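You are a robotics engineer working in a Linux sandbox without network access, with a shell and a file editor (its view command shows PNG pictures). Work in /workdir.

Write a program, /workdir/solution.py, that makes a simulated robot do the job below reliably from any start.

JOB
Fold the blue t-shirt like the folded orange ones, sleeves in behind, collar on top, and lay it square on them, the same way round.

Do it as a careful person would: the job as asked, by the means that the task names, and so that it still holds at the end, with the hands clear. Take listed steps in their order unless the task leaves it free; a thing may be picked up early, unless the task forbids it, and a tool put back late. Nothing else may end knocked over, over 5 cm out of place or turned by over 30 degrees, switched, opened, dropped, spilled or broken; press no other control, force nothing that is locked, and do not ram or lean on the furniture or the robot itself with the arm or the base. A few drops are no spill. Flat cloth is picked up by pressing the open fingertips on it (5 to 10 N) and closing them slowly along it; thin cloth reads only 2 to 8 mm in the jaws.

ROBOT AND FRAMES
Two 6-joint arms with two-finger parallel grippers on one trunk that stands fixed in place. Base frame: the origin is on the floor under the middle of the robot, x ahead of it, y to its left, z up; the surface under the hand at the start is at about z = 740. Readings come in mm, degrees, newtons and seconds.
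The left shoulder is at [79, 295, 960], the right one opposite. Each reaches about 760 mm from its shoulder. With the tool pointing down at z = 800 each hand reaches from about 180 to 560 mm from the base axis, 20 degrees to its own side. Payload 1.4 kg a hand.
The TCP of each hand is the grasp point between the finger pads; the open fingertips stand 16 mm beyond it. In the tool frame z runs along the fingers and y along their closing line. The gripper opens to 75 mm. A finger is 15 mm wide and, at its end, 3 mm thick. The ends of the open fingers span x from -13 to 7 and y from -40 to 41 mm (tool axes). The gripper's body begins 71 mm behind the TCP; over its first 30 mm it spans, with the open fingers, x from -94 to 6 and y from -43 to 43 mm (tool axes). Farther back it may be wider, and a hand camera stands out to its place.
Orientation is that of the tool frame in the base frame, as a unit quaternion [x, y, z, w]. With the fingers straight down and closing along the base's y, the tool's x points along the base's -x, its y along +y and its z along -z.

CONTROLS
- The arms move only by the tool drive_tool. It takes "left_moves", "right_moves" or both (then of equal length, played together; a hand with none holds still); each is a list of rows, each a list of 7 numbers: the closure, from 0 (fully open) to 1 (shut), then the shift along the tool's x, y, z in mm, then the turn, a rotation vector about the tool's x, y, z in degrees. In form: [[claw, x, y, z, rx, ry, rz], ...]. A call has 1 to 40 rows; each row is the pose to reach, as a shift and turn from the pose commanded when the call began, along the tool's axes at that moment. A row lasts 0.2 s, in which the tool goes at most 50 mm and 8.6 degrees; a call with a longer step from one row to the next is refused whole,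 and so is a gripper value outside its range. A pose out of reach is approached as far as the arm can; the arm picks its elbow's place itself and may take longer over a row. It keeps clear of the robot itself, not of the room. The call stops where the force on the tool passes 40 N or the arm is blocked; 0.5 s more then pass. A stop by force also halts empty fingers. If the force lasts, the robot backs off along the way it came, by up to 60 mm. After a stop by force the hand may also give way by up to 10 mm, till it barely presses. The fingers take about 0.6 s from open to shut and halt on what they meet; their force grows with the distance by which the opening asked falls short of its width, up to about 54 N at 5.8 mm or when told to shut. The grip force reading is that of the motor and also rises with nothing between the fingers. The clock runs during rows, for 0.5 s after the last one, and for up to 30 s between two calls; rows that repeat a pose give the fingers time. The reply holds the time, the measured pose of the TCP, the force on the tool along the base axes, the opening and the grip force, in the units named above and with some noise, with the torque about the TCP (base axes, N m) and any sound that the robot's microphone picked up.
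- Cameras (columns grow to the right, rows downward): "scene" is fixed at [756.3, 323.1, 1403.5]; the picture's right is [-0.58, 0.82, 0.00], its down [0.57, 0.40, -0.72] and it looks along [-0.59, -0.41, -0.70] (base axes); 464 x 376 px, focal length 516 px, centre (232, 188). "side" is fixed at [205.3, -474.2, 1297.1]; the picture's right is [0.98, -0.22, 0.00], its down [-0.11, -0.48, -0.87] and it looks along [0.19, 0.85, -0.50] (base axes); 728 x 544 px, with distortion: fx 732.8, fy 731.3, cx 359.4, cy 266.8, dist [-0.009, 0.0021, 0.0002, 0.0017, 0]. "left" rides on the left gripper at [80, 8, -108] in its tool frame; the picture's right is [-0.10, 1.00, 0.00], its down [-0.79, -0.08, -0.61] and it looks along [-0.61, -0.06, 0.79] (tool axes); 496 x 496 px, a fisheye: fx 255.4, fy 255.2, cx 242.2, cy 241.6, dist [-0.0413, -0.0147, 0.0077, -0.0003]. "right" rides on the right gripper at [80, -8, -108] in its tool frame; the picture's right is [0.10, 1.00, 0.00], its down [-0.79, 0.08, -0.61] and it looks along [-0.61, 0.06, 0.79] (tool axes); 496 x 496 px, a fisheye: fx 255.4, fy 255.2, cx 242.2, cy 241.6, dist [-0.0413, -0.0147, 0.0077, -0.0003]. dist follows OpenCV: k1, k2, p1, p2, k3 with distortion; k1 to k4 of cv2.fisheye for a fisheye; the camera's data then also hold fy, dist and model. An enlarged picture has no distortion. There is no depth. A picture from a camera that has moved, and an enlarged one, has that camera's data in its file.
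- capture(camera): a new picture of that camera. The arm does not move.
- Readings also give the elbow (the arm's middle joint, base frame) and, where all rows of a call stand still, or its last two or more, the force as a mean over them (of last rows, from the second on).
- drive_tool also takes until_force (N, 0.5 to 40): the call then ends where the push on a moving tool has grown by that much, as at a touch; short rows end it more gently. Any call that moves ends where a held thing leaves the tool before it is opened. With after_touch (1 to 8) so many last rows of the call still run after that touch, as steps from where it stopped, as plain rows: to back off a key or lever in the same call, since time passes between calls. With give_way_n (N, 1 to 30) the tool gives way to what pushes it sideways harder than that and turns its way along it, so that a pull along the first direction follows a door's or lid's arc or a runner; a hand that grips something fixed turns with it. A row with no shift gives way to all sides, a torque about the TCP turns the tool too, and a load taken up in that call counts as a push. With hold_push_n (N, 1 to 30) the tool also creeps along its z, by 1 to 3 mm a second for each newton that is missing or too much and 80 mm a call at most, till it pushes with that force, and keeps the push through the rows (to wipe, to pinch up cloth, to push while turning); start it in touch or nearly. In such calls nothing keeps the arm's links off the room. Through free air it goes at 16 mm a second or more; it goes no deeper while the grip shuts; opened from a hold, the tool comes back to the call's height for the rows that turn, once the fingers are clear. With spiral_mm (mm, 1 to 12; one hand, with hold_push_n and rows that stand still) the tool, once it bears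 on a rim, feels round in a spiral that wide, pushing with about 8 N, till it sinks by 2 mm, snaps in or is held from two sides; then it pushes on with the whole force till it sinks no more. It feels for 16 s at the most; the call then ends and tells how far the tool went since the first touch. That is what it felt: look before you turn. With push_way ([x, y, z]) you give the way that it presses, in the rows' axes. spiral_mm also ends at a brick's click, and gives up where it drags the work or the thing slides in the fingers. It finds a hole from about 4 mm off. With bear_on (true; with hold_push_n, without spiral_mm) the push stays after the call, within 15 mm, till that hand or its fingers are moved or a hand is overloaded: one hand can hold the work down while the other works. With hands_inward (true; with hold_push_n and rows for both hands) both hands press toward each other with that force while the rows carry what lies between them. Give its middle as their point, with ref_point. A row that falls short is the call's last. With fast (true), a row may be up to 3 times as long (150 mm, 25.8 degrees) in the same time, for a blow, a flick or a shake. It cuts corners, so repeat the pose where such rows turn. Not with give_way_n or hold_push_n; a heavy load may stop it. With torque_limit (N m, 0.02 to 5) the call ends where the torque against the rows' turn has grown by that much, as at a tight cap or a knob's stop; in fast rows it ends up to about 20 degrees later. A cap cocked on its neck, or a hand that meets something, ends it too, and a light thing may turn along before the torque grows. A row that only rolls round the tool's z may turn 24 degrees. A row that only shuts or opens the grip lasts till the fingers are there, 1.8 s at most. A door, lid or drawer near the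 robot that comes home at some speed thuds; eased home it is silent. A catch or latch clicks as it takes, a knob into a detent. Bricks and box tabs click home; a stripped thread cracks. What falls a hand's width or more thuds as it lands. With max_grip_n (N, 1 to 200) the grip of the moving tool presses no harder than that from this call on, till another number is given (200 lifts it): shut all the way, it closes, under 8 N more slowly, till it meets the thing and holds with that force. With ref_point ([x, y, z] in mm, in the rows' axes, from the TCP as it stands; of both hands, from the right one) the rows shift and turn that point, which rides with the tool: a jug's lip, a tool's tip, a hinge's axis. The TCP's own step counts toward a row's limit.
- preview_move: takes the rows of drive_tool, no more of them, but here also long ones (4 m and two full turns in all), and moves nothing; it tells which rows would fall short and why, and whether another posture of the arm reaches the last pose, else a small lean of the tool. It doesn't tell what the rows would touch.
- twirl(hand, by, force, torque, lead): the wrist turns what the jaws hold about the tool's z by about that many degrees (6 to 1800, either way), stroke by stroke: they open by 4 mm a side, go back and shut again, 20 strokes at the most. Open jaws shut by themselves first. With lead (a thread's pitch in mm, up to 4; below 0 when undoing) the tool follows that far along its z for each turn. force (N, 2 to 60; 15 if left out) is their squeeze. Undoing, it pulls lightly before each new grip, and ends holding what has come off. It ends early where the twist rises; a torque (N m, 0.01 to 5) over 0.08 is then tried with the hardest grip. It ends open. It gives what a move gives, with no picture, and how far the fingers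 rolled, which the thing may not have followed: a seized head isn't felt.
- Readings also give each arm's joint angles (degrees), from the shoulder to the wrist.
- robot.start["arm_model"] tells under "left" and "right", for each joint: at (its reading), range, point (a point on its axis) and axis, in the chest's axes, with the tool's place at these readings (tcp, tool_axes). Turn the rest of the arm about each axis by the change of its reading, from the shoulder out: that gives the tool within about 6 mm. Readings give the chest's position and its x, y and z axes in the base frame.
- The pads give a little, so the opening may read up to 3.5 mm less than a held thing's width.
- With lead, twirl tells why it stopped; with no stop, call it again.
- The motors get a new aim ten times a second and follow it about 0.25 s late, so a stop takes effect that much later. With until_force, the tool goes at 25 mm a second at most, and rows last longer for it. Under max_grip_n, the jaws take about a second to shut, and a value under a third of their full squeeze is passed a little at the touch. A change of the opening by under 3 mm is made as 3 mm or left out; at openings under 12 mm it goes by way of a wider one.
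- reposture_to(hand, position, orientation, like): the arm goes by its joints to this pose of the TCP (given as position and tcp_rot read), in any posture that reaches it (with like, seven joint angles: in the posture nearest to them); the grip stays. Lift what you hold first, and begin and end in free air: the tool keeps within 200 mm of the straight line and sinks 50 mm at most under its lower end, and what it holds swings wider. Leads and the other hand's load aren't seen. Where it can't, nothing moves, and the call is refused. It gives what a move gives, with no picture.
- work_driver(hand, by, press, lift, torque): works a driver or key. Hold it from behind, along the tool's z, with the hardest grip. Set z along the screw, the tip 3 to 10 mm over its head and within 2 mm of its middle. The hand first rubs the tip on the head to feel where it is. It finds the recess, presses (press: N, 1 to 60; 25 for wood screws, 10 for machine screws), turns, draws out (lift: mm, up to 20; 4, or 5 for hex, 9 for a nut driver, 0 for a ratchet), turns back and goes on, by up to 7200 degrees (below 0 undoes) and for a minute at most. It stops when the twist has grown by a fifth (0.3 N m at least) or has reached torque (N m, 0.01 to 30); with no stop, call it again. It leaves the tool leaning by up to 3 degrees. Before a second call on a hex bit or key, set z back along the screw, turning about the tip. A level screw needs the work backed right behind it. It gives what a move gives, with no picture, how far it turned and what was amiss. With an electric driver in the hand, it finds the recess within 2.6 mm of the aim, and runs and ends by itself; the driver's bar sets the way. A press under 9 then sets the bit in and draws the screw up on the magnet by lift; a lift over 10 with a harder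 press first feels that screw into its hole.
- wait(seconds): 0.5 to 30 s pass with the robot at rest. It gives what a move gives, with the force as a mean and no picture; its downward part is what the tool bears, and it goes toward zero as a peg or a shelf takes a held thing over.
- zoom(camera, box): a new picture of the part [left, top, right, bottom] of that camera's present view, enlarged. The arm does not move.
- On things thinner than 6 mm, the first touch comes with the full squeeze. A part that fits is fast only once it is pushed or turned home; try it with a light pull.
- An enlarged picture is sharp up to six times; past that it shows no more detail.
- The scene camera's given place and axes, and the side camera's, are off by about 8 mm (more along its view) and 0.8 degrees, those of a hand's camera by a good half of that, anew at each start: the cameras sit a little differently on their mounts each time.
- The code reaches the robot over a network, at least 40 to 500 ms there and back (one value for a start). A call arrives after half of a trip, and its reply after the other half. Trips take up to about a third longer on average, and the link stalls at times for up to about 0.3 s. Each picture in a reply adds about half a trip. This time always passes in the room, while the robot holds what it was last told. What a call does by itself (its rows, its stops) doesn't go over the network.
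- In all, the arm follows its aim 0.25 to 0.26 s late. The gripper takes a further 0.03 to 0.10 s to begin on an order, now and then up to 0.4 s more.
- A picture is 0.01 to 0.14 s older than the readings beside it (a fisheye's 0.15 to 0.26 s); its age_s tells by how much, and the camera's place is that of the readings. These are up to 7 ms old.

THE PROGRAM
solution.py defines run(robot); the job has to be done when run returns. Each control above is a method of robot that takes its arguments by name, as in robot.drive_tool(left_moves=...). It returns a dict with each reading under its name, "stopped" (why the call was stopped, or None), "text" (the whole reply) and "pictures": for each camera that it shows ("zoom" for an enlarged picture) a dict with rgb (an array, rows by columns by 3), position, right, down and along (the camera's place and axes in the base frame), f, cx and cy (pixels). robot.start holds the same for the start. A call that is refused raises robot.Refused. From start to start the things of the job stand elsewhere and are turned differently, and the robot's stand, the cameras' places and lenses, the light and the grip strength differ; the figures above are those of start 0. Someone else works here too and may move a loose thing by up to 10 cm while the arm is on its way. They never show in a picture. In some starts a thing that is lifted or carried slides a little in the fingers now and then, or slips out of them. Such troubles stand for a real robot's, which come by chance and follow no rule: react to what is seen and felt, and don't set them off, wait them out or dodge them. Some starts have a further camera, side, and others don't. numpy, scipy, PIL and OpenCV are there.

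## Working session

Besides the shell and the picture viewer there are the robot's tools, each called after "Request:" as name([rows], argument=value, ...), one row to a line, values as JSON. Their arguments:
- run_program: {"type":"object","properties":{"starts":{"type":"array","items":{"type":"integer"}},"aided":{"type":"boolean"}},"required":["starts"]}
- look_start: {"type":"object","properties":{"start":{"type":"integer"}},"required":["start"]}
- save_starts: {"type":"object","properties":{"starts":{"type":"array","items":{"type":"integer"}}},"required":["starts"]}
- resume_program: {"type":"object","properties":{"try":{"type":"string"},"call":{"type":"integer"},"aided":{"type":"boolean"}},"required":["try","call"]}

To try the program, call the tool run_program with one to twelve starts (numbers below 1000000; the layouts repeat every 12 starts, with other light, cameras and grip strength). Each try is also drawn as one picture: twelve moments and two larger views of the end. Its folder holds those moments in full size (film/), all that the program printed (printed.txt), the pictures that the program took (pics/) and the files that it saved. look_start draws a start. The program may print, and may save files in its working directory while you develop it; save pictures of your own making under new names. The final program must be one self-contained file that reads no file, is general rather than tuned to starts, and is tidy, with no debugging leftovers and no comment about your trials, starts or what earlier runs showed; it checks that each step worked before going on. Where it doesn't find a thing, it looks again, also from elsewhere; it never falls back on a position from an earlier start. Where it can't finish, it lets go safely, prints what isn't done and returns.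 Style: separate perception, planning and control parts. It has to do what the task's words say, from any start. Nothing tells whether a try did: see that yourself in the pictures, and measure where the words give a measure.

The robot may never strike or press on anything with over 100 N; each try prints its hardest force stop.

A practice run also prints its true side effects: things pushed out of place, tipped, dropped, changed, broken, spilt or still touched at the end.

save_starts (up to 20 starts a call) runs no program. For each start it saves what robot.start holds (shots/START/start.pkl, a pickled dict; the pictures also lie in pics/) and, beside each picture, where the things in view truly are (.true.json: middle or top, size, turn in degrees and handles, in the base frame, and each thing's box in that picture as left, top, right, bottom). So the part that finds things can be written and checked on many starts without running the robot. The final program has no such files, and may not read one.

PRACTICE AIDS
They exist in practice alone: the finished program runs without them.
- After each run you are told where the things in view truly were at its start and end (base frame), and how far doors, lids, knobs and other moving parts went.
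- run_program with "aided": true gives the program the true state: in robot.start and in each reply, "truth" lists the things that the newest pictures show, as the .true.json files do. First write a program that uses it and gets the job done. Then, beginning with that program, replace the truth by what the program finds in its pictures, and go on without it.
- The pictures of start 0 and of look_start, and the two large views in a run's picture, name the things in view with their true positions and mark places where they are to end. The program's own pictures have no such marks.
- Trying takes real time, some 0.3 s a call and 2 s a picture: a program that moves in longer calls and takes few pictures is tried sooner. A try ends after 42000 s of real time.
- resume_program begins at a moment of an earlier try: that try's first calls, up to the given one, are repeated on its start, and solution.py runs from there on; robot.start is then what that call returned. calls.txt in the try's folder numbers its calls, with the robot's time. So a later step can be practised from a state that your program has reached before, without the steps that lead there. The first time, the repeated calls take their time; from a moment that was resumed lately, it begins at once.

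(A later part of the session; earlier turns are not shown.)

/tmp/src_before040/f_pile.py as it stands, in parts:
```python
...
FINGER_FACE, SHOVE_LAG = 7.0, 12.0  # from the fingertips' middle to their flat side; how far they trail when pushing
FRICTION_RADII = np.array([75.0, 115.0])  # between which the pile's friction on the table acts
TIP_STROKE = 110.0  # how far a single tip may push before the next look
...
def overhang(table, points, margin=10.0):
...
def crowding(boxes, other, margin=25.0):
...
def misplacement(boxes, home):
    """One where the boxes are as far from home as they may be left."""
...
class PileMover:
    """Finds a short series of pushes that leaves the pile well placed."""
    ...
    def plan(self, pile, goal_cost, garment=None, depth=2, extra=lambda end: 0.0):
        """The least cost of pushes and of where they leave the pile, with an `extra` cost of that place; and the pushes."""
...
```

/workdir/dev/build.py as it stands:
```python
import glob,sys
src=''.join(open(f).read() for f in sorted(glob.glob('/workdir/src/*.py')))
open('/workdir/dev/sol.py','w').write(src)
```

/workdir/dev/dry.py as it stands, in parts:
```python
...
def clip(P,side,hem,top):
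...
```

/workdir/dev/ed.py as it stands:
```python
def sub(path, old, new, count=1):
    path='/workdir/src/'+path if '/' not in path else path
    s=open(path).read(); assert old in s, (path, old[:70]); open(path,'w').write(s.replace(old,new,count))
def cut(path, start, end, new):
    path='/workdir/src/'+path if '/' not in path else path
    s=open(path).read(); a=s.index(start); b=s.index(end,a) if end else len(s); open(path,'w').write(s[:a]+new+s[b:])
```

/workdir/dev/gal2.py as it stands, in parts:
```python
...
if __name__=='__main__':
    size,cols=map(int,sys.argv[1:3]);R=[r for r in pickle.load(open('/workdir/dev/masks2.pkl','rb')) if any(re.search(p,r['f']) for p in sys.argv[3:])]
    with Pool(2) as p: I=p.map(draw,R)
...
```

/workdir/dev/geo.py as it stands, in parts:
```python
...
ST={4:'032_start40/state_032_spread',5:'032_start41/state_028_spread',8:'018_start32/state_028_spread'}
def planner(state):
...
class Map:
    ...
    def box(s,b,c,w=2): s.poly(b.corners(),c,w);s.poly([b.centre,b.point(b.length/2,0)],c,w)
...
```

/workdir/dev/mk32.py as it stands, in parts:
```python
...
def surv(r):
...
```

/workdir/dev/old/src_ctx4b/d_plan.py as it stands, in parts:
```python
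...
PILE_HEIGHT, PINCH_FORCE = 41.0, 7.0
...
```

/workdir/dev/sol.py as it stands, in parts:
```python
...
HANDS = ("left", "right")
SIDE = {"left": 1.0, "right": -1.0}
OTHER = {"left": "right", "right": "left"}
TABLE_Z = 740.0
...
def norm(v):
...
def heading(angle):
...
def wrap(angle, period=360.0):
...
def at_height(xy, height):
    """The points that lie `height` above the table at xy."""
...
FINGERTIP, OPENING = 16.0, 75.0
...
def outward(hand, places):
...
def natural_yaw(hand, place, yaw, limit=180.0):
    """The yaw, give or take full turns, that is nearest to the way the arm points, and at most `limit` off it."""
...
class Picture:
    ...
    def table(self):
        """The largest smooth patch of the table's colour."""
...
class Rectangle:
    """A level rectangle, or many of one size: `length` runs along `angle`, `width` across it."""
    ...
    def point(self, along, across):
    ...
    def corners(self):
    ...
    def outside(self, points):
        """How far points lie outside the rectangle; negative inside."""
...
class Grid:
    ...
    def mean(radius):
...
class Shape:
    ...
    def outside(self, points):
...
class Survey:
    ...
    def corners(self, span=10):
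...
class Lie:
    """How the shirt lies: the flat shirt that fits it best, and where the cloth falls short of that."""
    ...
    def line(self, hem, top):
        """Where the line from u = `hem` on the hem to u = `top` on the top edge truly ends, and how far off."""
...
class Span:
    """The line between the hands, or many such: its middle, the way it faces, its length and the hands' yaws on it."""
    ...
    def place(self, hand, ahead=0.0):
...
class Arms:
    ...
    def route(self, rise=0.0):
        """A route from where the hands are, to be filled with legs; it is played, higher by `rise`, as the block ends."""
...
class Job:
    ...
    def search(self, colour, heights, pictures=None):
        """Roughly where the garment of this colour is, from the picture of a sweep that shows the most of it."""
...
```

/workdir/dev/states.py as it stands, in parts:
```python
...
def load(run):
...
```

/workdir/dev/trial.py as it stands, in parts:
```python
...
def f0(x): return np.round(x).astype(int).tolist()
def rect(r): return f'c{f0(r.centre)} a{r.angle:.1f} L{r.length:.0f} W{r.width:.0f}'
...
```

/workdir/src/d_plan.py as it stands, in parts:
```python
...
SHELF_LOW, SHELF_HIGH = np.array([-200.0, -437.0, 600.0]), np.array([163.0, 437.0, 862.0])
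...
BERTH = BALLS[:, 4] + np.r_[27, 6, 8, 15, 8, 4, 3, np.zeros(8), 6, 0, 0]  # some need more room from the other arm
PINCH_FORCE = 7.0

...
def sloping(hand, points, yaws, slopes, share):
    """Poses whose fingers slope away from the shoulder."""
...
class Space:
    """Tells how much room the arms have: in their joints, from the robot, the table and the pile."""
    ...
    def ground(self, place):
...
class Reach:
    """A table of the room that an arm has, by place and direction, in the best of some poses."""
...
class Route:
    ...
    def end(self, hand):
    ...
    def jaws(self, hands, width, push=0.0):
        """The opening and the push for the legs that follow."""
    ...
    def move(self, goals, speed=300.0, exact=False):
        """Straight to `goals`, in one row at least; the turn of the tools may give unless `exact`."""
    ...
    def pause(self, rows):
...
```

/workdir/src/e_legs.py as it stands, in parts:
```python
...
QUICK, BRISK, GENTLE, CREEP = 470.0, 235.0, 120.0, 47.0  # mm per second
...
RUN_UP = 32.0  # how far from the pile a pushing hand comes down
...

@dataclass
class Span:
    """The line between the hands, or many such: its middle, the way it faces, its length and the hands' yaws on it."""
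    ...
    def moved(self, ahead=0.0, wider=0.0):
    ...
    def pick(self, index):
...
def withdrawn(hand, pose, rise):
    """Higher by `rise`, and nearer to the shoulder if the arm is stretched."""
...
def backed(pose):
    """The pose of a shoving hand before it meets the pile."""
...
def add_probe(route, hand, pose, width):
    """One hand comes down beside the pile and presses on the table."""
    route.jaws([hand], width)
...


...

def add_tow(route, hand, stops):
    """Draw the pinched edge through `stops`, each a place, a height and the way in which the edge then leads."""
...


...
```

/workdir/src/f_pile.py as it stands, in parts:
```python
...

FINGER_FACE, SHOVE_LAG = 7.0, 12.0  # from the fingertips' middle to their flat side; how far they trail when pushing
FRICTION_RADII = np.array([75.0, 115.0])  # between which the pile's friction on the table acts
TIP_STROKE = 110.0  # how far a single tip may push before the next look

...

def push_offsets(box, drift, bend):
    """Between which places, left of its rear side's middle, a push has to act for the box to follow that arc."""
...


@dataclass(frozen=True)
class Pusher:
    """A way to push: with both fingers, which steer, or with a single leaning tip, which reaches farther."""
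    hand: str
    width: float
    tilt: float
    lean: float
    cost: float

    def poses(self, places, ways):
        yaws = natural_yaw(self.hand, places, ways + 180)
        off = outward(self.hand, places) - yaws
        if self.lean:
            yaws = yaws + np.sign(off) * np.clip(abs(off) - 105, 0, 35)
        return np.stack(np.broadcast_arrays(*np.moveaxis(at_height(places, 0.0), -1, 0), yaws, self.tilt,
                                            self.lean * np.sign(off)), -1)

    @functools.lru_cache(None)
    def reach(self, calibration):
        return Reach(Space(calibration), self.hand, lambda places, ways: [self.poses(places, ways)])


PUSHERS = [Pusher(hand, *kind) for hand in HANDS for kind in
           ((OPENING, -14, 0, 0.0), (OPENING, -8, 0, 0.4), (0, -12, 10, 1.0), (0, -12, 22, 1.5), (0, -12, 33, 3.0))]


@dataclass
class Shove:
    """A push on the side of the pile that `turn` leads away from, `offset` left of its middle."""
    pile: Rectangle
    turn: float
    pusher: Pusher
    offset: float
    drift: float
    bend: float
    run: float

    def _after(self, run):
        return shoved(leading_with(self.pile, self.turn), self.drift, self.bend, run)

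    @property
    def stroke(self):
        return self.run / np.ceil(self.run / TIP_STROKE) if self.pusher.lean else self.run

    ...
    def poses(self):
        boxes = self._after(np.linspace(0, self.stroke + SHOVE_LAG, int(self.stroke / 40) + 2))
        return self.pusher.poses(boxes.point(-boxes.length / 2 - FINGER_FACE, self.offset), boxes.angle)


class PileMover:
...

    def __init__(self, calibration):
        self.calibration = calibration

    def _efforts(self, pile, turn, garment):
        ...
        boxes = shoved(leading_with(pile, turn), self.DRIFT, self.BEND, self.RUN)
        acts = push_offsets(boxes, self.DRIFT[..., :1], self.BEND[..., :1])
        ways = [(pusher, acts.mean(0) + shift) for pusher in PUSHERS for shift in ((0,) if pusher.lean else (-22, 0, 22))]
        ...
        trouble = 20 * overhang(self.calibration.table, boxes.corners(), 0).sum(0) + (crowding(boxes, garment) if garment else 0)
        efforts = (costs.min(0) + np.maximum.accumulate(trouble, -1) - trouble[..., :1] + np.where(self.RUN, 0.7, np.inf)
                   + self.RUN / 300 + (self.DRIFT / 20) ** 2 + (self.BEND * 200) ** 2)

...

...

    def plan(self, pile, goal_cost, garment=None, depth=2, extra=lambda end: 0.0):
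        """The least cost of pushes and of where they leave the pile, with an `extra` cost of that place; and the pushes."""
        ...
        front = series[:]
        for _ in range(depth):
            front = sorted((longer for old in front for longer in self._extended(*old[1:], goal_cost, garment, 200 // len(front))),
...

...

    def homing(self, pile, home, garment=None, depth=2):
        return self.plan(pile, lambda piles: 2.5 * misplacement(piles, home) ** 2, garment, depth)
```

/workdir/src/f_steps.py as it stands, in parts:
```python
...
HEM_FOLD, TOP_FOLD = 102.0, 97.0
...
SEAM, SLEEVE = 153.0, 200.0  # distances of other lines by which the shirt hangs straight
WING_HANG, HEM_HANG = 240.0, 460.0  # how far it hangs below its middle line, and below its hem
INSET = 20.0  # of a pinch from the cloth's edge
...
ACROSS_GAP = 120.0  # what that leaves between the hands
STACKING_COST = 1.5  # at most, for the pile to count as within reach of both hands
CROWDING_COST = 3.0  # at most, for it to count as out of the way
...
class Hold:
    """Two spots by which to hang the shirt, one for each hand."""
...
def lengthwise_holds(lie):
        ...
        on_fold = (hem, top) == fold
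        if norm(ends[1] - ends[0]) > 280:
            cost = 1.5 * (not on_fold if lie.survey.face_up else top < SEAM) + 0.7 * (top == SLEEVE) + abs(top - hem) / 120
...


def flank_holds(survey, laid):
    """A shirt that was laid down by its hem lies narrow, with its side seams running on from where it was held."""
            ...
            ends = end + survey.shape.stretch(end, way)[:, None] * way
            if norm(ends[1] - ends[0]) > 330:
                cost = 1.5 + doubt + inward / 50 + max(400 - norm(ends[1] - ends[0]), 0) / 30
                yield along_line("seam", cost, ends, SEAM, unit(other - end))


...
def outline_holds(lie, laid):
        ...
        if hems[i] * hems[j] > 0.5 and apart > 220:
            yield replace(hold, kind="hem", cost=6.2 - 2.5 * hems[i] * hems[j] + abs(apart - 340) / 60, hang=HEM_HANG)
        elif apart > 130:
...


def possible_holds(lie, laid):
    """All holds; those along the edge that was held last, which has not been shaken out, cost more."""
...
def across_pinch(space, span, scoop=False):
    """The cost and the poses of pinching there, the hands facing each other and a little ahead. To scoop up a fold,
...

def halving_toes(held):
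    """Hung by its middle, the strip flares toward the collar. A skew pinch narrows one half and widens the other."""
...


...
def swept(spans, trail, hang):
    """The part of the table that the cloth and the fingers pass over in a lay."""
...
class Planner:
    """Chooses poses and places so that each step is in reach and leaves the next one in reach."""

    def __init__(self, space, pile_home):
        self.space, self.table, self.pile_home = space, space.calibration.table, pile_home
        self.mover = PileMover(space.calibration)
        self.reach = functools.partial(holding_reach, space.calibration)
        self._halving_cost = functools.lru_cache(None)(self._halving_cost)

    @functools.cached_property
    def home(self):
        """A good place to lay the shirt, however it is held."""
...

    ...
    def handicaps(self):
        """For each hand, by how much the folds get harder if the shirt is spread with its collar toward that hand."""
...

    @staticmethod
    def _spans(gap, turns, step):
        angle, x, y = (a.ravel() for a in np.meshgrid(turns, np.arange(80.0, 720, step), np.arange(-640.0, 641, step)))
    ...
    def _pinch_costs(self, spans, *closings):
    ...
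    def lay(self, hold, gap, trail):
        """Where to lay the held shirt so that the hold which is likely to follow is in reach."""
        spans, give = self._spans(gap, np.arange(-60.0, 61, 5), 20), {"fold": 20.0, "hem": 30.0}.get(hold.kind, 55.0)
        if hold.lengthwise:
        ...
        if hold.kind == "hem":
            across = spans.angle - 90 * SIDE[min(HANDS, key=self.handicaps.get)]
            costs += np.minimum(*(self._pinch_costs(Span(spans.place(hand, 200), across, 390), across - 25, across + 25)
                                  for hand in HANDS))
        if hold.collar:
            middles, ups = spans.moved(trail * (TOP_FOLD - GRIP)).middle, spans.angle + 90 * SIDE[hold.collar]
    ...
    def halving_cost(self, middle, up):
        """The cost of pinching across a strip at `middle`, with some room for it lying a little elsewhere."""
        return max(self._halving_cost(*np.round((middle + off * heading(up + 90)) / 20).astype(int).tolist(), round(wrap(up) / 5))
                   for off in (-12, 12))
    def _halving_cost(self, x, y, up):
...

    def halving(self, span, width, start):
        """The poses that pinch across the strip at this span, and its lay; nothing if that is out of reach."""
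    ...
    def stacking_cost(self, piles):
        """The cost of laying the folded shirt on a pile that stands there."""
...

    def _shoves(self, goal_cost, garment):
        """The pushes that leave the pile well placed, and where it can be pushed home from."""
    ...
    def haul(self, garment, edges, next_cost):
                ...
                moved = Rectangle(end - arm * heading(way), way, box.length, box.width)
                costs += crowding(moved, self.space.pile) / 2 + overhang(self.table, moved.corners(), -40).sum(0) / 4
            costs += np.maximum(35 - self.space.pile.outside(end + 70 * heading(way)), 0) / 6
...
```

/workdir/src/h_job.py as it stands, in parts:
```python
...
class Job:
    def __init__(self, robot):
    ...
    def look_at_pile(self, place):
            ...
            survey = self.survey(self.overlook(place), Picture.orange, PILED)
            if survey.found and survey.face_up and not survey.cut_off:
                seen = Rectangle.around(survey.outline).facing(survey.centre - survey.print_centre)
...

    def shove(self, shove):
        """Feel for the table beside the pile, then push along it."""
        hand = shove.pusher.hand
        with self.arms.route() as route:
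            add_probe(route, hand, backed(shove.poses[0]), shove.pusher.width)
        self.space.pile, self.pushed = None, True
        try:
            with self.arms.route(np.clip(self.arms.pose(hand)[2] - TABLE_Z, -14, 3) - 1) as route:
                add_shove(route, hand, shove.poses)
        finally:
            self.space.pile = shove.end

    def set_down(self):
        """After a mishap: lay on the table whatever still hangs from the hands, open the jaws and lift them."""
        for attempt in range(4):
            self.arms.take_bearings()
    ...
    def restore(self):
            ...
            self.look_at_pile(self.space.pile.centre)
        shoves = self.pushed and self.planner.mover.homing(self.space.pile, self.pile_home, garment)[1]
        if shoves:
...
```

View /tmp/m.png

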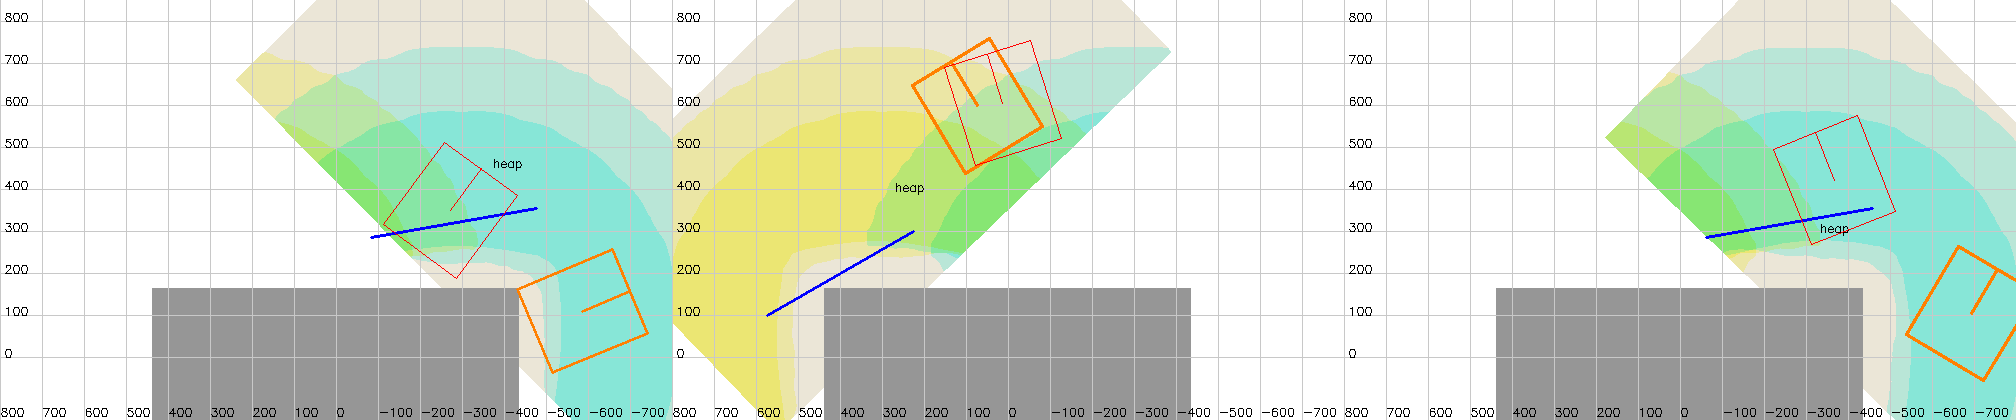

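View /tmp/m2.png

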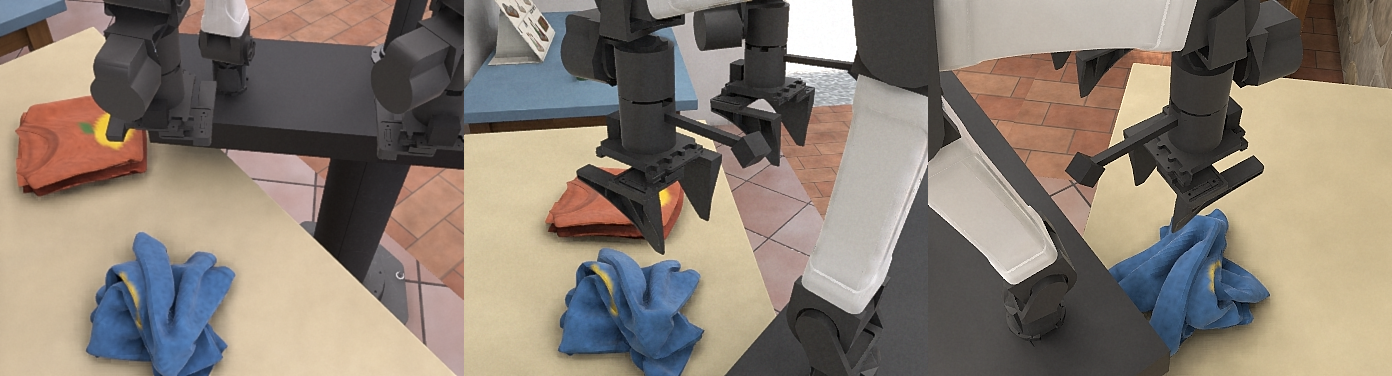

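```bash
cd /workdir/dev; cat > /tmp/e.py <<'EOF'
from ed import *
sub('f_pile.py','''FINGER_FACE, SHOVE_LAG = 7.0, 12.0  # from the fingertips' middle to their flat side; how far they trail when pushing
''','''FINGER_FACE = 7.0  # from the fingertips' middle to their flat side
SHOVE_LAG, DRAG_LAG = 12.0, 25.0  # how far the pile trails the hand's aim
''')
sub('f_pile.py','TIP_STROKE = 110.0  # how far a single tip may push before the next look','''BLIND_STROKE = 120.0  # how far a hand that does not steer may move the pile before the next look
SHELF = Rectangle((SHELF_LOW + SHELF_HIGH)[:2] / 2, 0.0, *(SHELF_HIGH - SHELF_LOW)[:2])''')
cut('f_pile.py','def push_offsets','@dataclass\nclass Shove','''@dataclass(frozen=True)
class Pusher:
    """A way to push the pile by its side: with both fingers, which steer, or with a leaning tip, which reaches farther."""
    hand: str
    width: float
    tilt: float
    lean: float
    cost: float

    lag, run_up = SHOVE_LAG, RUN_UP

    @property
    def steers(self):
        return not self.lean

    def seat(self, box):
        """How far ahead of the moving box's middle the fingertips are."""
        return -box.length / 2 - FINGER_FACE

    def poses(self, places, ways):
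        yaws = natural_yaw(self.hand, places, ways + 180)
        off = outward(self.hand, places) - yaws
        if self.lean:
            yaws = yaws + np.sign(off) * np.clip(abs(off) - 105, 0, 35)
        return np.stack(np.broadcast_arrays(*np.moveaxis(at_height(places, 0.0), -1, 0), yaws, self.tilt,
                                            self.lean * np.sign(off)), -1)


@dataclass(frozen=True)
class Dragger:
    """A way to drag the bare pile by pressing lightly on its top. It reaches farthest, but does not steer."""
    hand: str
    tilt: float
    ahead: float
    cost: float

    width, lag, run_up, steers = OPENING, DRAG_LAG, 0.0, False

    def seat(self, box):
        return self.ahead

    def poses(self, places, ways):
        return sloping(self.hand, at_height(places, PILE_HEIGHT), outward(self.hand, places) + 0 * ways, self.tilt, 0)


PUSHERS = [Pusher(hand, *kind) for hand in HANDS for kind in
           ((OPENING, -14, 0, 0.0), (OPENING, -8, 0, 0.4), (0, -12, 10, 1.0), (0, -12, 22, 1.5), (0, -12, 33, 3.0))]
DRAGGERS = [Dragger(hand, tilt, ahead, cost - ahead / 100) for hand in HANDS
            for tilt, cost in ((15, 3.5), (45, 3.5), (55, 5.5)) for ahead in (-50, 0, 50)]


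@functools.lru_cache(None)
def pushing_reach(calibration, pusher):
    return Reach(Space(calibration), pusher.hand, lambda places, ways: [pusher.poses(places, ways)])


''')
sub('f_pile.py','"""A push on the side of the pile that `turn` leads away from, `offset` left of its middle."""','"""A push that moves the pile toward its edge at `turn`, acting `offset` left of its middle."""')
sub('f_pile.py','return self.run / np.ceil(self.run / TIP_STROKE) if self.pusher.lean else self.run','return self.run if self.pusher.steers else self.run / np.ceil(self.run / BLIND_STROKE)')
sub('f_pile.py','self.stroke + SHOVE_LAG,','self.stroke + self.pusher.lag,')
sub('f_pile.py','boxes.point(-boxes.length / 2 - FINGER_FACE, self.offset)','boxes.point(self.pusher.seat(boxes), self.offset)')
sub('f_pile.py','''    def __init__(self, calibration):
        self.calibration = calibration
''','''    def __init__(self, calibration, pushers, depth):
        self.calibration, self.pushers, self.depth = calibration, pushers, depth
''')
cut('f_pile.py','        acts = push_offsets','        efforts = (','''        first, acts = boxes.pick(np.s_[:, :, :1]), -np.multiply.outer(FRICTION_RADII ** 2, self.BEND[..., :1])
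        ways, costs = [], []
        for pusher in self.pushers:
            reach, seat = pushing_reach(self.calibration, pusher), pusher.seat(boxes)
            for shift in (-22, 0, 22) if pusher.steers else (0,):
                offset = acts.mean(0) + shift + seat * np.sin(np.radians(self.DRIFT[..., :1]))
                landing = first.point(seat - pusher.run_up, offset[..., None])
                room = reach.cost(landing, first.angle) + (100 * (garment.outside(landing) < 45) if garment else 0)
                room += 100 * (abs(offset) > boxes.width / 2 - 25 - pusher.width / 2)
                if room.min() < 1.5:
                    room = np.maximum.accumulate(np.maximum(reach.cost(boxes.point(seat, offset[..., None]), boxes.angle), room), -1)
                steering = (((acts - acts.mean(0) - shift) / 30) ** 4).max(0) if pusher.steers else 0.3 * self.RUN / BLIND_STROKE
                ways.append((pusher, offset))
                costs.append(np.where(room < 1.5, room + pusher.cost + steering, np.inf) + self.RUN / 300)
        costs = np.array(costs)
        trouble = (20 * overhang(self.calibration.table, boxes.corners(), 0).sum(0) + crowding(boxes, SHELF, 12)
                   + (crowding(boxes, garment) if garment else 0))
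''')
sub('f_pile.py','+ self.RUN / 300 + (self.DRIFT / 20)','+ (self.DRIFT / 20)')
sub('f_pile.py','garment=None, depth=2, extra=lambda end: 0.0):','garment=None, extra=lambda end: 0.0):')
sub('f_pile.py','for _ in range(depth):','for _ in range(self.depth):')
sub('f_pile.py','''    def homing(self, pile, home, garment=None, depth=2):
        return self.plan(pile, lambda piles: 2.5 * misplacement(piles, home) ** 2, garment, depth)''','''    def homing(self, pile, home, garment=None):
        return self.plan(pile, lambda piles: 2.5 * misplacement(piles, home) ** 2, garment)''')
sub('f_steps.py','''        self.mover = PileMover(space.calibration)
''','''        self.one_push, self.two_pushes, self.one_drag = (PileMover(space.calibration, *means)
                                                         for means in ((PUSHERS, 1), (PUSHERS, 2), (DRAGGERS, 1)))
''')
cut('f_steps.py','    def _shoves(self','    @functools.cached_property\n    def berth','''    def _shoves(self, goal_cost, garment, way_back):
        """The pushes that leave the bare pile well placed, and where one of the movers `way_back` can bring it home from."""
        def return_cost(end):
            cost = np.inf
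            for mover in way_back:
                cost = cost if cost < 7 else min(cost, mover.homing(end, self.pile_home)[0])
            return 0.6 * max(cost - 4, 0)

        return min((mover.plan(self.space.pile, goal_cost, garment, return_cost) for mover in (self.two_pushes, self.one_drag)),
                   key=lambda plan: plan[0])[1]

    @functools.cached_property
    def long_lays(self):
        return self.home, self.lay(Hold("hem", hang=HEM_HANG), 300.0, 1)

    @functools.cached_property
    def wanted_ground(self):
        """The parts of the table where the shirt is best spread, if the pile is much in the way there."""
        free = Planner(Space(self.space.calibration), None).long_lays
        loss = np.mean([lay.cost - best.cost for lay, best in zip(self.long_lays, free)])
        return [swept(lay.span, 1, lay.travel) for lay in free if loss > CROWDING_COST]

    def clearing(self, garment):
        """The pushes that take the pile off that ground."""
        def cost(piles):
            return sum(np.sqrt(4 * crowding(piles, ground, 0)) for ground in self.wanted_ground)

        return self.wanted_ground and self._shoves(cost, garment, (self.one_drag, self.one_push))

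    def berthing(self, garment):
        """The pushes to where both hands reach over the pile, even if it ends a little off."""
        def cost(piles):
            return 2 * sum(self.stacking_cost(replace(piles, centre=piles.point(8, 8 * side), angle=piles.angle + 5 * side))
                           for side in (1, -1))

        in_reach = self.stacking_cost(self.space.pile) < STACKING_COST
        return [] if in_reach else self._shoves(cost, garment, (self.one_push, self.two_pushes))

    def homing(self, garment):
        """The pushes that bring the pile home. With no garment beside it, the shirt lies on it, and it is not dragged."""
        movers = (self.two_pushes, self.one_drag) if garment else (self.two_pushes,)
        return min((mover.homing(self.space.pile, self.pile_home, garment) for mover in movers), key=lambda plan: plan[0])[1]

''')
sub('h_job.py','self.planner.mover.homing(self.space.pile, self.pile_home, garment)[1]','self.planner.homing(garment)')
cut('h_job.py','    def shove(self, shove):','    def set_down','''    def shove(self, shove):
        """Drag the pile by its top; or feel for the table beside it, and push along the table."""
        hand, add_legs, rise = shove.pusher.hand, add_drag, 0.0
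        if isinstance(shove.pusher, Pusher):
            with self.arms.route() as route:
                add_probe(route, hand, backed(shove.poses[0]), shove.pusher.width)
            add_legs, rise = add_shove, np.clip(self.arms.pose(hand)[2] - TABLE_Z, -14, 3) - 1
        self.space.pile, self.pushed = None, True
        try:
            with self.arms.route(rise) as route:
                add_legs(route, hand, shove.poses)
        finally:
            self.space.pile = shove.end

''')
sub('e_legs.py','"""One hand comes down beside the pile and presses on the table."""','"""One hand comes down at the pose and presses there, while the other keeps out of the way."""')
sub('e_legs.py','def add_tow(','''def add_drag(route, hand, poses):
    """The open fingers press lightly on the pile's top and take it along through the poses."""
    add_probe(route, hand, poses[0], OPENING)
    route.jaws([hand], OPENING, DRAG_FORCE)
    route.pause(2)
    for pose in poses:
        route.move({hand: pose}, 70.0)
    route.pause(2)
    route.jaws([hand], OPENING)
    route.shift([hand], [0, 0, 50], BRISK)
    route.move({hand: withdrawn(hand, route.end(hand), 60)}, BRISK)


def add_tow(''')
sub('d_plan.py','PINCH_FORCE = 7.0','PINCH_FORCE, DRAG_FORCE = 7.0, 3.5')
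sub('h_job.py','if survey.found and survey.face_up and not survey.cut_off:','if survey.found and survey.face_up and (not survey.cut_off or norm(survey.centre - place) < 25):')
sub('f_steps.py','overhang(self.table, moved.corners(), -40).sum(0) / 4','2 * overhang(self.table, moved.corners(), 0).sum(0)')
EOF
PYTHONPATH=. python3 /tmp/e.py && python3 build.py; export OMP_NUM_THREADS=1; cat > clr.py <<'EOF'
from geo import *
ST.update({n%12:sorted(glob.glob(f'/workdir/runs/033_start{n}/state_*'))[0][14:-4] for n in(60,61,62,63,64,66,67,69,70,71)})
def show(S): return [(type(s.pusher).__name__[0],s.pusher.hand[0],s.pusher.tilt,getattr(s.pusher,'lean',None),s.turn,round(s.run),rect(s.goal)[:-10]) for s in S]
def lays(L): return ' '.join(f'{f0(l.span.middle)} {l.span.angle:.0f} t{l.travel:.0f} c{l.cost:.1f};' for l in L)
def one(n):
    P,d=planner(ST[n]);t=time.time();free=Planner(Space(P.space.calibration),None);S=P.clearing(Rectangle(d['whereabouts'],0.,260,260))
    o=f'{n} pile {rect(P.space.pile)} lays {lays(P.long_lays)} free {lays(free.long_lays)} clearing {show(S)} {time.time()-t:.0f}s'
    if S: P.space.pile=S[-1].goal;P=Planner(P.space,P.pile_home);o+=f'\n   lays {lays(P.long_lays)}'
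    t=time.time();o+=f' handicap {np.round(list(P.handicaps.values()),1)}'
    g=min(HANDS,key=P.handicaps.get);o+='\n   folds '+lays([P.lay(Hold('fold',hang=346.,collar=g),425.,k) for k in(1,-1)])
    if n in(4,5,8):
        B=P.berth;c,S=P.two_pushes.homing(B,P.pile_home);o+=f'\n   berth {rect(B)} {P.stacking_cost(B)} homing {c:.1f} {show(S)} {time.time()-t:.0f}s'
    return o
if __name__=='__main__':
    from multiprocessing import Pool
    with Pool(2) as p:
        for x in p.imap(one,map(int,sys.argv[1:])): print(x,flush=True)
EOF
time timeout 560 python3 clr.py 5 4 8 0 1 2 3 6 7 9 10 11
```

```text
5 pile c[599, 73] a31.1 L244 W215 lays [200, 400] 30 t440 c33.2; [200, 420] 45 t405 c49.9; free [320, 260] -10 t350 c5.4; [380, 280] -40 t460 c28.4; clearing [('D', 'r', 45, None, -90, 270, 'c[714, -171] a31.1')] 46s
   lays [320, 280] -10 t350 c5.9; [420, 360] -60 t485 c28.9; handicap [4.5 0. ]
   folds [360, 200] 0 t371 c3.6; [460, 420] -10 t-371 c7.0;
   berth c[546, -22] a41.4 L244 W215 [0.6] homing 4.2 [('P', 'l', -12, 22, 0, 105, 'c[607, 64] a31.8')] 96s
4 pile c[108, -586] a-68.2 L244 W215 lays [320, -280] 10 t350 c7.2; [380, -340] 45 t485 c25.5; free [320, -280] 10 t350 c7.2; [380, -340] 45 t485 c25.5; clearing [] 37s handicap [0. 0.]
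   folds [340, -360] 15 t371 c7.1; [520, -280] 35 t-371 c7.0;
   berth c[365, -326] a2.8 L244 W215 [4.2] homing 4.3 [('P', 'r', -14, 0, -90, 285, 'c[232, -561] a-62.0'), ('P', 'r', -14, 0, -90, 120, 'c[117, -595] a-73.0')] 15s
8 pile c[104, -693] a-30.8 L244 W215 lays [320, -260] 10 t350 c5.5; [380, -280] 40 t460 c28.5; free [320, -260] 10 t350 c5.5; [380, -280] 40 t460 c28.5; clearing [] 40s handicap [0.  4.5]
   folds [360, -200] 0 t371 c2.9; [540, -320] 10 t-371 c7.0;
   berth c[433, -358] a21.7 L244 W215 [1.1] homing 8.4 [('P', 'r', -8, 0, 90, 90, 'c[392, -278] a9.4'), ('P', 'r', -14, 0, -90, 525, 'c[118, -708] a-38.3')] 21s
0 pile c[535, -315] a-1.7 L244 W215 lays [300, 160] -5 t385 c3.0; [300, 80] -5 t330 c26.9; free [300, -160] 5 t385 c2.8; [280, 0] 0 t370 c23.5; clearing [] 124s handicap [4.5 0. ]
   folds [360, 180] 0 t371 c2.0; [500, 180] -5 t-371 c2.2;
1 pile c[428, -378] a9.3 L244 W215 lays [300, 160] -5 t385 c3.3; [280, 0] 0 t370 c25.8; free [300, -160] 5 t385 c2.8; [380, -280] 45 t485 c25.7; clearing [] 134s handicap [0.7 0. ]
   folds [360, 140] 0 t371 c2.0; [520, 40] 15 t-371 c2.1;
2 pile c[493, -407] a-16.0 L244 W215 lays [300, 160] -5 t385 c3.2; [280, 0] 0 t370 c24.2; free [300, 160] -5 t385 c3.2; [280, 0] 0 t370 c24.2; clearing [] 92s handicap [0.8 0. ]
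   folds [360, 120] 0 t371 c2.3; [520, 220] 0 t-371 c2.9;
3 pile c[421, -333] a-4.1 L244 W215 lays [320, 100] -5 t350 c4.4; [300, 100] -5 t330 c28.0; free [300, -160] 5 t385 c2.6; [400, -340] 60 t485 c25.4; clearing [] 105s handicap [4.5 0. ]
   folds [360, 100] 5 t371 c2.4; [500, 220] 0 t-371 c3.8;
6 pile c[520, -462] a-14.8 L244 W215 lays [320, 60] -5 t350 c4.4; [280, 0] 0 t370 c25.6; free [300, -160] 5 t385 c3.6; [280, 0] 0 t370 c25.6; clearing [] 104s handicap [2.8 0. ]
   folds [360, -40] 10 t371 c2.0; [500, 180] -5 t-371 c3.6;
7 pile c[415, -413] a-11.7 L244 W215 lays [300, 160] -5 t385 c3.1; [280, 0] 0 t370 c25.1; free [300, 160] -5 t385 c3.1; [280, 0] 0 t370 c25.1; clearing [] 132s handicap [0.  0.7]
   folds [360, 60] -15 t371 c2.6; [500, -40] -20 t-371 c2.6;
9 pile c[485, -360] a-26.5 L244 W215 lays [300, 40] 0 t385 c3.5; [300, 40] 0 t330 c27.2; free [300, -160] 5 t385 c2.7; [280, 0] 0 t370 c22.8; clearing [] 102s handicap [4.5 0. ]
   folds [360, 100] 5 t371 c2.2; [500, 220] 0 t-371 c4.1;
real	9m20.015s
user	0m0.318s
sys	0m0.059s
```

```bash
cd /workdir/dev; cat > /tmp/e.py <<'EOF'
from ed import *
sub('f_steps.py','WING_HANG, HEM_HANG = 240.0, 460.0  # how far it hangs below its middle line, and below its hem','WING_HANG = 240.0  # how far it then hangs below its middle')
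sub('f_steps.py',' + abs(apart - 340) / 60, hang=HEM_HANG)',' + abs(apart - 340) / 60)')
sub('f_steps.py','{"fold": 20.0, "hem": 30.0}','{"fold": 20.0, "hem": 45.0}')
cut('f_steps.py','    @functools.cached_property\n    def handicaps','    @staticmethod\n    def _spans','''    @property
    def collar_hand(self):
        """Both hands reach across the strip best if its collar points toward the robot's middle line."""
        return "right" if self.home.span.middle[1] > 0 else "left"

    @functools.cached_property
    def handicaps(self):
        """For each hand, the cost of spreading the shirt with its collar on that side."""
        hold = Hold("fold", hang=WING_HANG + TOP_FOLD, collar=OTHER[self.collar_hand])
        cost = np.mean([self.lay(hold, 425.0, trail).cost for trail in (1, -1)])
        return {self.collar_hand: 0.0, hold.collar: np.clip(3 * (cost - 2.5), 1.0, 4.5)}

''')
sub('f_steps.py','SIDE[min(HANDS, key=self.handicaps.get)]','SIDE[self.collar_hand]')
cut('f_steps.py','    @functools.cached_property\n    def long_lays','    def berthing','''    def clearing(self, garment):
        """The pushes that take the pile from where the shirt is best spread, if it is much in the way."""
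        free = Planner(Space(self.space.calibration), None).home
        if self.home.cost < free.cost + CROWDING_COST:
            return []
        return self._shoves(lambda piles: 4 * np.sqrt(crowding(piles, swept(free.span, 1, free.travel + 90), 10)), garment,
                            (self.one_drag, self.one_push))

''')
sub('f_steps.py','        self._halving_cost = functools.lru_cache(None)(self._halving_cost)\n','')
cut('f_steps.py','        return max(self._halving_cost(','    def halving(self','''        return max(across_cost(self.space.calibration, *20 * np.round((middle + off * heading(up + 90)) / 20), 5 * round(wrap(up) / 5))
                   for off in (-12, 12))

''')
sub('f_steps.py','def halving_toes','''@functools.lru_cache(None)
def across_cost(calibration, x, y, up):
    return across_pinch(Space(calibration), Span(np.array([x, y]), up, ACROSS_GAP - 8))[0]


def halving_toes''')
EOF
PYTHONPATH=. python3 /tmp/e.py && python3 build.py; export OMP_NUM_THREADS=1; sed -i 's/P.long_lays/LL(P)/g; s/free.long_lays/[free.home]/' clr.py; sed -i "s/^def one/def LL(P): return P.home,P.lay(Hold('hem'),300.,1)\ndef one/" clr.py
time timeout 560 python3 clr.py 5 4 0 1 7
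```

```text
5 pile c[599, 73] a31.1 L244 W215 lays [200, 400] 30 t440 c33.2; [220, 620] -50 t465 c50.4; free [320, 260] -10 t350 c5.4; clearing [('D', 'r', 45, None, -90, 285, 'c[720, -185] a31.1')] 19s
   lays [320, 260] -10 t350 c5.5; [320, 240] -15 t350 c13.1; handicap [0.  4.5]
   folds [360, 200] 0 t371 c2.8; [520, 340] -20 t-371 c7.0;
   berth c[540, -26] a42.1 L244 W215 [0.5] homing 4.3 [('P', 'l', -12, 22, 0, 120, 'c[610, 71] a31.1')] 106s
4 pile c[108, -586] a-68.2 L244 W215 lays [320, -280] 10 t350 c7.2; [360, -320] 30 t310 c11.9; free [320, -280] 10 t350 c7.2; clearing [] 9s handicap [0.  4.5]
   folds [340, -360] 15 t371 c7.1; [520, -280] 35 t-371 c7.0;
   berth c[365, -326] a2.8 L244 W215 [4.2] homing 4.3 [('P', 'r', -14, 0, -90, 285, 'c[232, -561] a-62.0'), ('P', 'r', -14, 0, -90, 120, 'c[117, -595] a-73.0')] 25s
0 pile c[535, -315] a-1.7 L244 W215 lays [300, 160] -5 t385 c3.0; [300, 60] -5 t385 c3.3; free [300, -160] 5 t385 c2.8; clearing [] 8s handicap [0.  4.5]
   folds [360, 180] 0 t371 c2.0; [500, 180] -5 t-371 c2.2;
1 pile c[428, -378] a9.3 L244 W215 lays [300, 160] -5 t385 c3.3; [300, 0] 0 t385 c3.6; free [300, -160] 5 t385 c2.8; clearing [] 8s handicap [0. 1.]
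   folds [360, 140] 0 t371 c2.0; [520, 40] 15 t-371 c2.1;
7 pile c[415, -413] a-11.7 L244 W215 lays [300, 160] -5 t385 c3.1; [300, 60] -5 t385 c3.9; free [300, 160] -5 t385 c3.1; clearing [] 8s handicap [0. 1.]
   folds [360, 60] 10 t371 c2.8; [500, 60] 20 t-371 c2.7;
real	2m9.630s
user	4m1.524s
sys	0m11.132s
```

```bash
cd /workdir/dev; cat > /tmp/e.py <<'EOF'
from ed import *
cut('f_steps.py','    @property\n    def collar_hand','    @staticmethod\n    def _spans','''    @functools.cached_property
    def handicaps(self):
        """For each hand, the cost of spreading the shirt with its collar on that side; best is toward the robot's middle."""
        costs = {hand: np.mean([min(self.lay(Hold("fold", hang=WING_HANG + TOP_FOLD, collar=hand), 425.0, trail).cost, 7)
                                for trail in (1, -1)]) + SIDE[hand] * self.home.span.middle[1] / 400 for hand in HANDS}
        return {hand: np.clip(3 * (costs[hand] - costs[OTHER[hand]]), 0, 4.5) for hand in HANDS}

''')
cut('f_steps.py','            across = spans.angle - 90','        if hold.collar:','''            across = spans.angle - 90 * SIDE[min(HANDS, key=self.handicaps.get)]
            costs += np.minimum(*(self._pinch_costs(Span(spans.place(hand, 165), across, 330), across - 30, across, across + 30)
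                                  for hand in HANDS))
''')
sub('f_steps.py','if norm(ends[1] - ends[0]) > 330:','if norm(ends[1] - ends[0]) > 280:')
sub('f_steps.py','max(400 - norm(ends[1] - ends[0]), 0) / 30','max(345 - norm(ends[1] - ends[0]), 0) / 30')
EOF
PYTHONPATH=. python3 /tmp/e.py && python3 build.py; export OMP_NUM_THREADS=1; cat > /tmp/g.py <<'EOF'
import sys,re;sys.path.insert(0,'/workdir/dev')
from mk32 import *
size=300
def draw(r):
    r['laid'].kind='hem'
    S=surv(r);L=Lie(S,r['laid']);k=size/760;im=np.full((size,size,3),255,np.uint8)
    Q=lambda P:np.round(size/2-k*(np.asarray(P)-S.centre)[...,::-1]).astype(np.int32)
    cv2.fillPoly(im,[Q(S.outline)],(240,200,160))
    for p,n in zip(r['T'],'HhsSN'): cv2.putText(im,n,tuple((Q(p)+[-4,4]).tolist()),0,.4,(0,0,0),1)
    for h in flank_holds(S,r['laid']): cv2.line(im,*map(tuple,Q(h.spots).tolist()),(0,150,0),1)
    print(r['f'][14:36],[(h.kind,round(float(h.cost),1),round(norm(h.spots[0]-h.spots[1]))) for h in sorted(possible_holds(L,r['laid']),key=lambda h:h.cost)[:6]])
    return im
R=[r for r in pickle.load(open('/workdir/dev/masks2.pkl','rb')) if re.search('start43/look_12|start59/look_07|start60/look_11|start63/look_07|start71/look_15|start40/look_15|start61/look_09|start64/look_13',r['f'])]
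cv2.imwrite('/tmp/m.png',np.vstack([np.hstack([draw(r) for r in R[i:i+4]]) for i in(0,4)]))
EOF
python3 /tmp/g.py
```

```text
032_start40/look_15_sp [('outline', 5.8, 344), ('outline', 7.0, 208), ('outline', 7.0, 187), ('outline', 7.5, 211), ('outline', 8.1, 347), ('outline', 8.6, 174)]
032_start43/look_12_sp [('seam', 2.5, 300), ('seam', 2.9, 304), ('seam', 3.3, 276), ('seam', 3.4, 289), ('seam', 4.8, 335), ('seam', 4.8, 332)]
032_start59/look_07_sp [('seam', 1.5, 321), ('seam', 1.5, 320), ('seam', 2.0, 333), ('seam', 2.0, 347), ('fold', 2.7, 390), ('seam', 3.2, 373)]
033_start60/look_11_sp [('seam', 1.5, 329), ('seam', 2.0, 335), ('seam', 2.0, 310), ('seam', 2.1, 286), ('seam', 3.6, 347), ('seam', 3.7, 350)]
033_start61/look_09_sp [('outline', 6.2, 227), ('outline', 6.5, 284), ('outline', 8.9, 245)]
033_start63/look_07_sp [('seam', 1.5, 364), ('seam', 1.5, 365), ('seam', 1.5, 376), ('seam', 1.6, 377), ('seam', 2.0, 379), ('seam', 2.0, 378)]
033_start64/look_13_sp [('outline', 5.8, 344), ('outline', 5.8, 309), ('outline', 6.0, 350), ('outline', 6.4, 372), ('seam', 6.5, 347), ('seam', 6.5, 331)]
033_start71/look_15_sp [('seam', 2.3, 318), ('seam', 2.3, 309), ('seam', 2.8, 320), ('seam', 2.8, 327), ('outline', 5.3, 346), ('outline', 5.7, 383)]
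```

View /tmp/m.png

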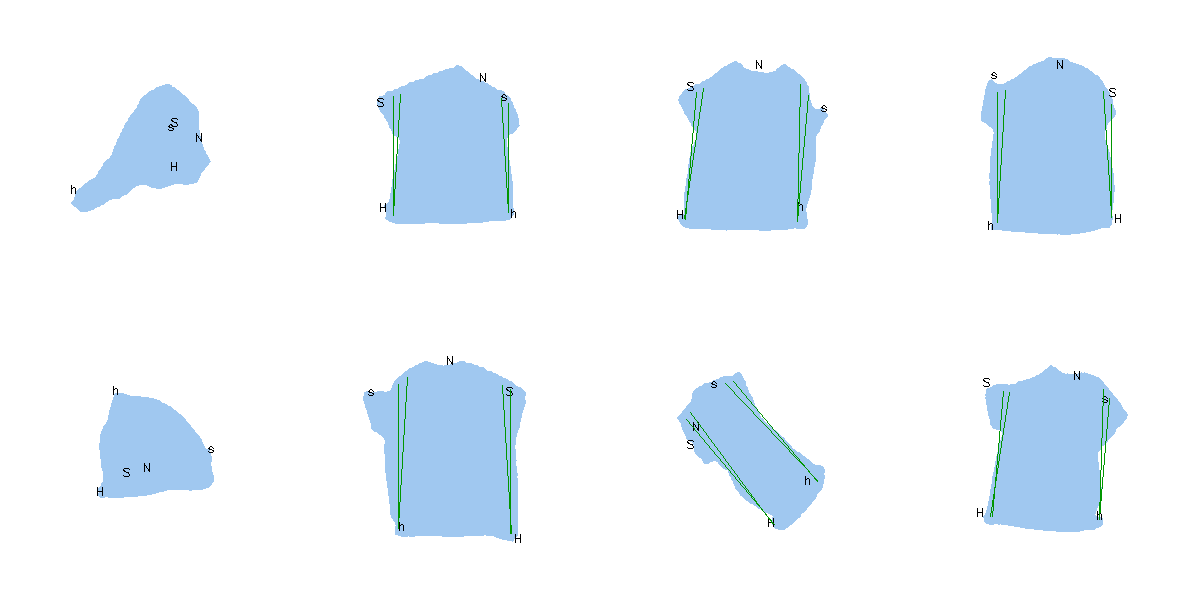

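```bash
cd /workdir/runs; grep -E '^#|STEP' 038_start81/log.txt | cut -c1-75 | sed -n 18,125p
```

```text
#24 capture right real=1
#26 drive_tool t=38.4 real=2/85 rows=5 {'fast': True} L [248, 217, 1117] F[
#27 capture right real=1
#28 zoom right real=1
>> STEP spread call 28 t 38.4
#30 drive_tool t=43.0 real=1/93 rows=5 {'fast': True} L [249, 218, 1117] F[
#31 capture left real=1
#32 capture right real=1
#33 zoom left real=1
#34 zoom right real=1
#36 drive_tool t=82.2 real=69/432 rows=22 {'fast': True} L [540, 199, 755] 
#38 drive_tool t=86.6 real=117/568 rows=14 {'fast': True} L [452, 167, 1252
#40 drive_tool t=88.6 real=38/624 rows=2 {'fast': False} L [451, 190, 1251]
#42 drive_tool t=90.5 real=39/677 rows=2 {'fast': False} L [450, 218, 1252]
#44 drive_tool t=92.4 real=36/729 rows=2 {'fast': False} L [450, 241, 1250]
#46 drive_tool t=94.4 real=32/772 rows=2 {'fast': False} L [447, 262, 1255]
#48 drive_tool t=96.4 real=37/822 rows=2 {'fast': False} L [448, 278, 1252]
#50 drive_tool t=105.6 real=213/1069 rows=36 {'fast': True} L [236, 265, 86
>> STEP spread call 50 t 105.6
#52 drive_tool t=108.3 real=1/1071 rows=5 {'fast': True} L [236, 199, 1121]
#53 capture left real=1
#54 capture right real=1
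#55 zoom left real=1
#56 zoom right real=1
#58 drive_tool t=119.5 real=52/1131 rows=20 {'fast': True} L [278, 225, 758
#60 drive_tool t=123.2 real=89/1233 rows=11 {'fast': True} L [443, 302, 125
#62 drive_tool t=125.0 real=29/1270 rows=2 {'fast': False} L [442, 326, 125
#64 drive_tool t=127.0 real=30/1310 rows=2 {'fast': False} L [445, 340, 125
#66 drive_tool t=136.5 real=184/1519 rows=36 {'fast': True} L [232, 368, 86
>> STEP spread call 66 t 136.5
#68 drive_tool t=139.4 real=1/1530 rows=6 {'fast': True} L [253, 222, 1115]
#69 capture left real=1
#70 capture right real=1
#71 zoom left real=1
#72 zoom right real=1
#74 drive_tool t=150.9 real=52/1590 rows=19 {'fast': True} L [535, 279, 758
#76 drive_tool t=154.5 real=63/1664 rows=10 {'fast': True} L [451, 210, 125
#78 drive_tool t=156.4 real=20/1695 rows=2 {'fast': False} L [447, 221, 125
#80 drive_tool t=165.8 real=157/1870 rows=36 {'fast': True} L [239, 177, 86
>> STEP spread call 80 t 165.8
#82 drive_tool t=168.7 real=1/1879 rows=6 {'fast': True} L [234, 189, 1121]
#83 capture left real=1
#84 capture right real=1
#85 zoom left real=1
#86 zoom right real=1
#88 drive_tool t=180.3 real=56/1944 rows=22 {'fast': True} L [274, -101, 76
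#90 drive_tool t=185.2 real=107/2067 rows=16 {'fast': True} L [450, 229, 12
#92 drive_tool t=187.1 real=29/2108 rows=2 {'fast': False} L [450, 243, 124
#94 drive_tool t=196.4 real=175/2305 rows=36 {'fast': True} L [240, 191, 86
>> STEP spread call 94 t 196.4
#96 drive_tool t=199.1 real=1/2307 rows=5 {'fast': True} L [235, 187, 1121]
#97 capture left real=1
#98 capture right real=1
#99 zoom left real=1
#100 zoom right real=1
#102 drive_tool t=213.1 real=53/2372 rows=21 {'fast': True} L [522, 212, 75
#104 drive_tool t=216.8 real=68/2450 rows=11 {'fast': True} L [390, 327, 12
#106 drive_tool t=218.7 real=24/2482 rows=2 {'fast': False} L [391, 350, 12
#108 drive_tool t=220.6 real=23/2514 rows=2 {'fast': False} L [390, 362, 12
#110 drive_tool t=230.4 real=165/2702 rows=36 {'fast': True} L [597, 319, 8
>> STEP spread call 110 t 230.4
#112 drive_tool t=233.7 real=2/2708 rows=8 {'fast': True} L [256, 233, 1120
#113 capture left real=1
#114 capture right real=1
#115 zoom left real=1
#116 zoom right real=1
#118 drive_tool t=244.5 real=48/2764 rows=20 {'fast': True} L [378, 394, 75
#120 drive_tool t=248.1 real=68/2848 rows=10 {'fast': True} L [482, 346, 11
#122 drive_tool t=256.6 real=155/3014 rows=34 {'fast': True} L [280, 326, 8
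>> STEP tuck call 122 t 256.6
#124 drive_tool t=259.8 real=2/3018 rows=8 {'fast': True} L [254, 236, 1120
#125 capture left real=1
#126 capture right real=1
#127 zoom left real=1
#128 zoom right real=1
#130 drive_tool t=270.4 real=48/3074 rows=21 {'fast': True} L [492, 341, 75
#132 drive_tool t=277.1 real=116/3204 rows=24 {'fast': True} L [529, 343, 8
>> STEP halve call 132 t 277.1
#134 drive_tool t=280.2 real=2/3206 rows=8 {'fast': True} L [251, 220, 1123
#135 capture left real=1
#136 capture right real=1
#137 zoom left real=1
#138 zoom right real=1
#140 drive_tool t=319.9 real=72/3389 rows=21 {'fast': True} L [482, 134, 76
#142 drive_tool t=331.2 real=254/3714 rows=39 {'fast': True} L [251, 246, 8
>> STEP stack call 142 t 331.2
#144 drive_tool t=334.3 real=2/3716 rows=8 {'fast': True} L [258, 245, 1119
#145 capture left real=1
#146 capture right real=1
#147 zoom left real=1
#148 zoom right real=1
#150 drive_tool t=341.1 real=1/3723 rows=5 {'fast': True} L [254, 234, 1119
#151 capture right real=1
#152 zoom right real=1
#154 drive_tool t=359.3 real=3/3746 rows=14 {'fast': True} L [256, 359, 111
#156 drive_tool t=367.9 real=11/3758 rows=35 {'fast': False} L [257, 359, 1
>> STEP stack call 156 t 367.9
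#158 drive_tool t=371.1 real=2/3760 rows=8 {'fast': True} L [253, 233, 1120
#159 capture left real=1
#160 capture right real=1
#161 zoom left real=1
#162 zoom right real=1
#164 drive_tool t=377.2 real=1/3767 rows=3 {'fast': True} L [253, 234, 1120
#165 capture right real=1
#166 zoom right real=1
#168 drive_tool t=385.4 real=104/3874 rows=21 {'fast': True} L [291, 264, 7
#170 drive_tool t=396.5 real=256/4206 rows=38 {'fast': True} L [316, -88, 9
>> STEP inspect call 170 t 396.5
```

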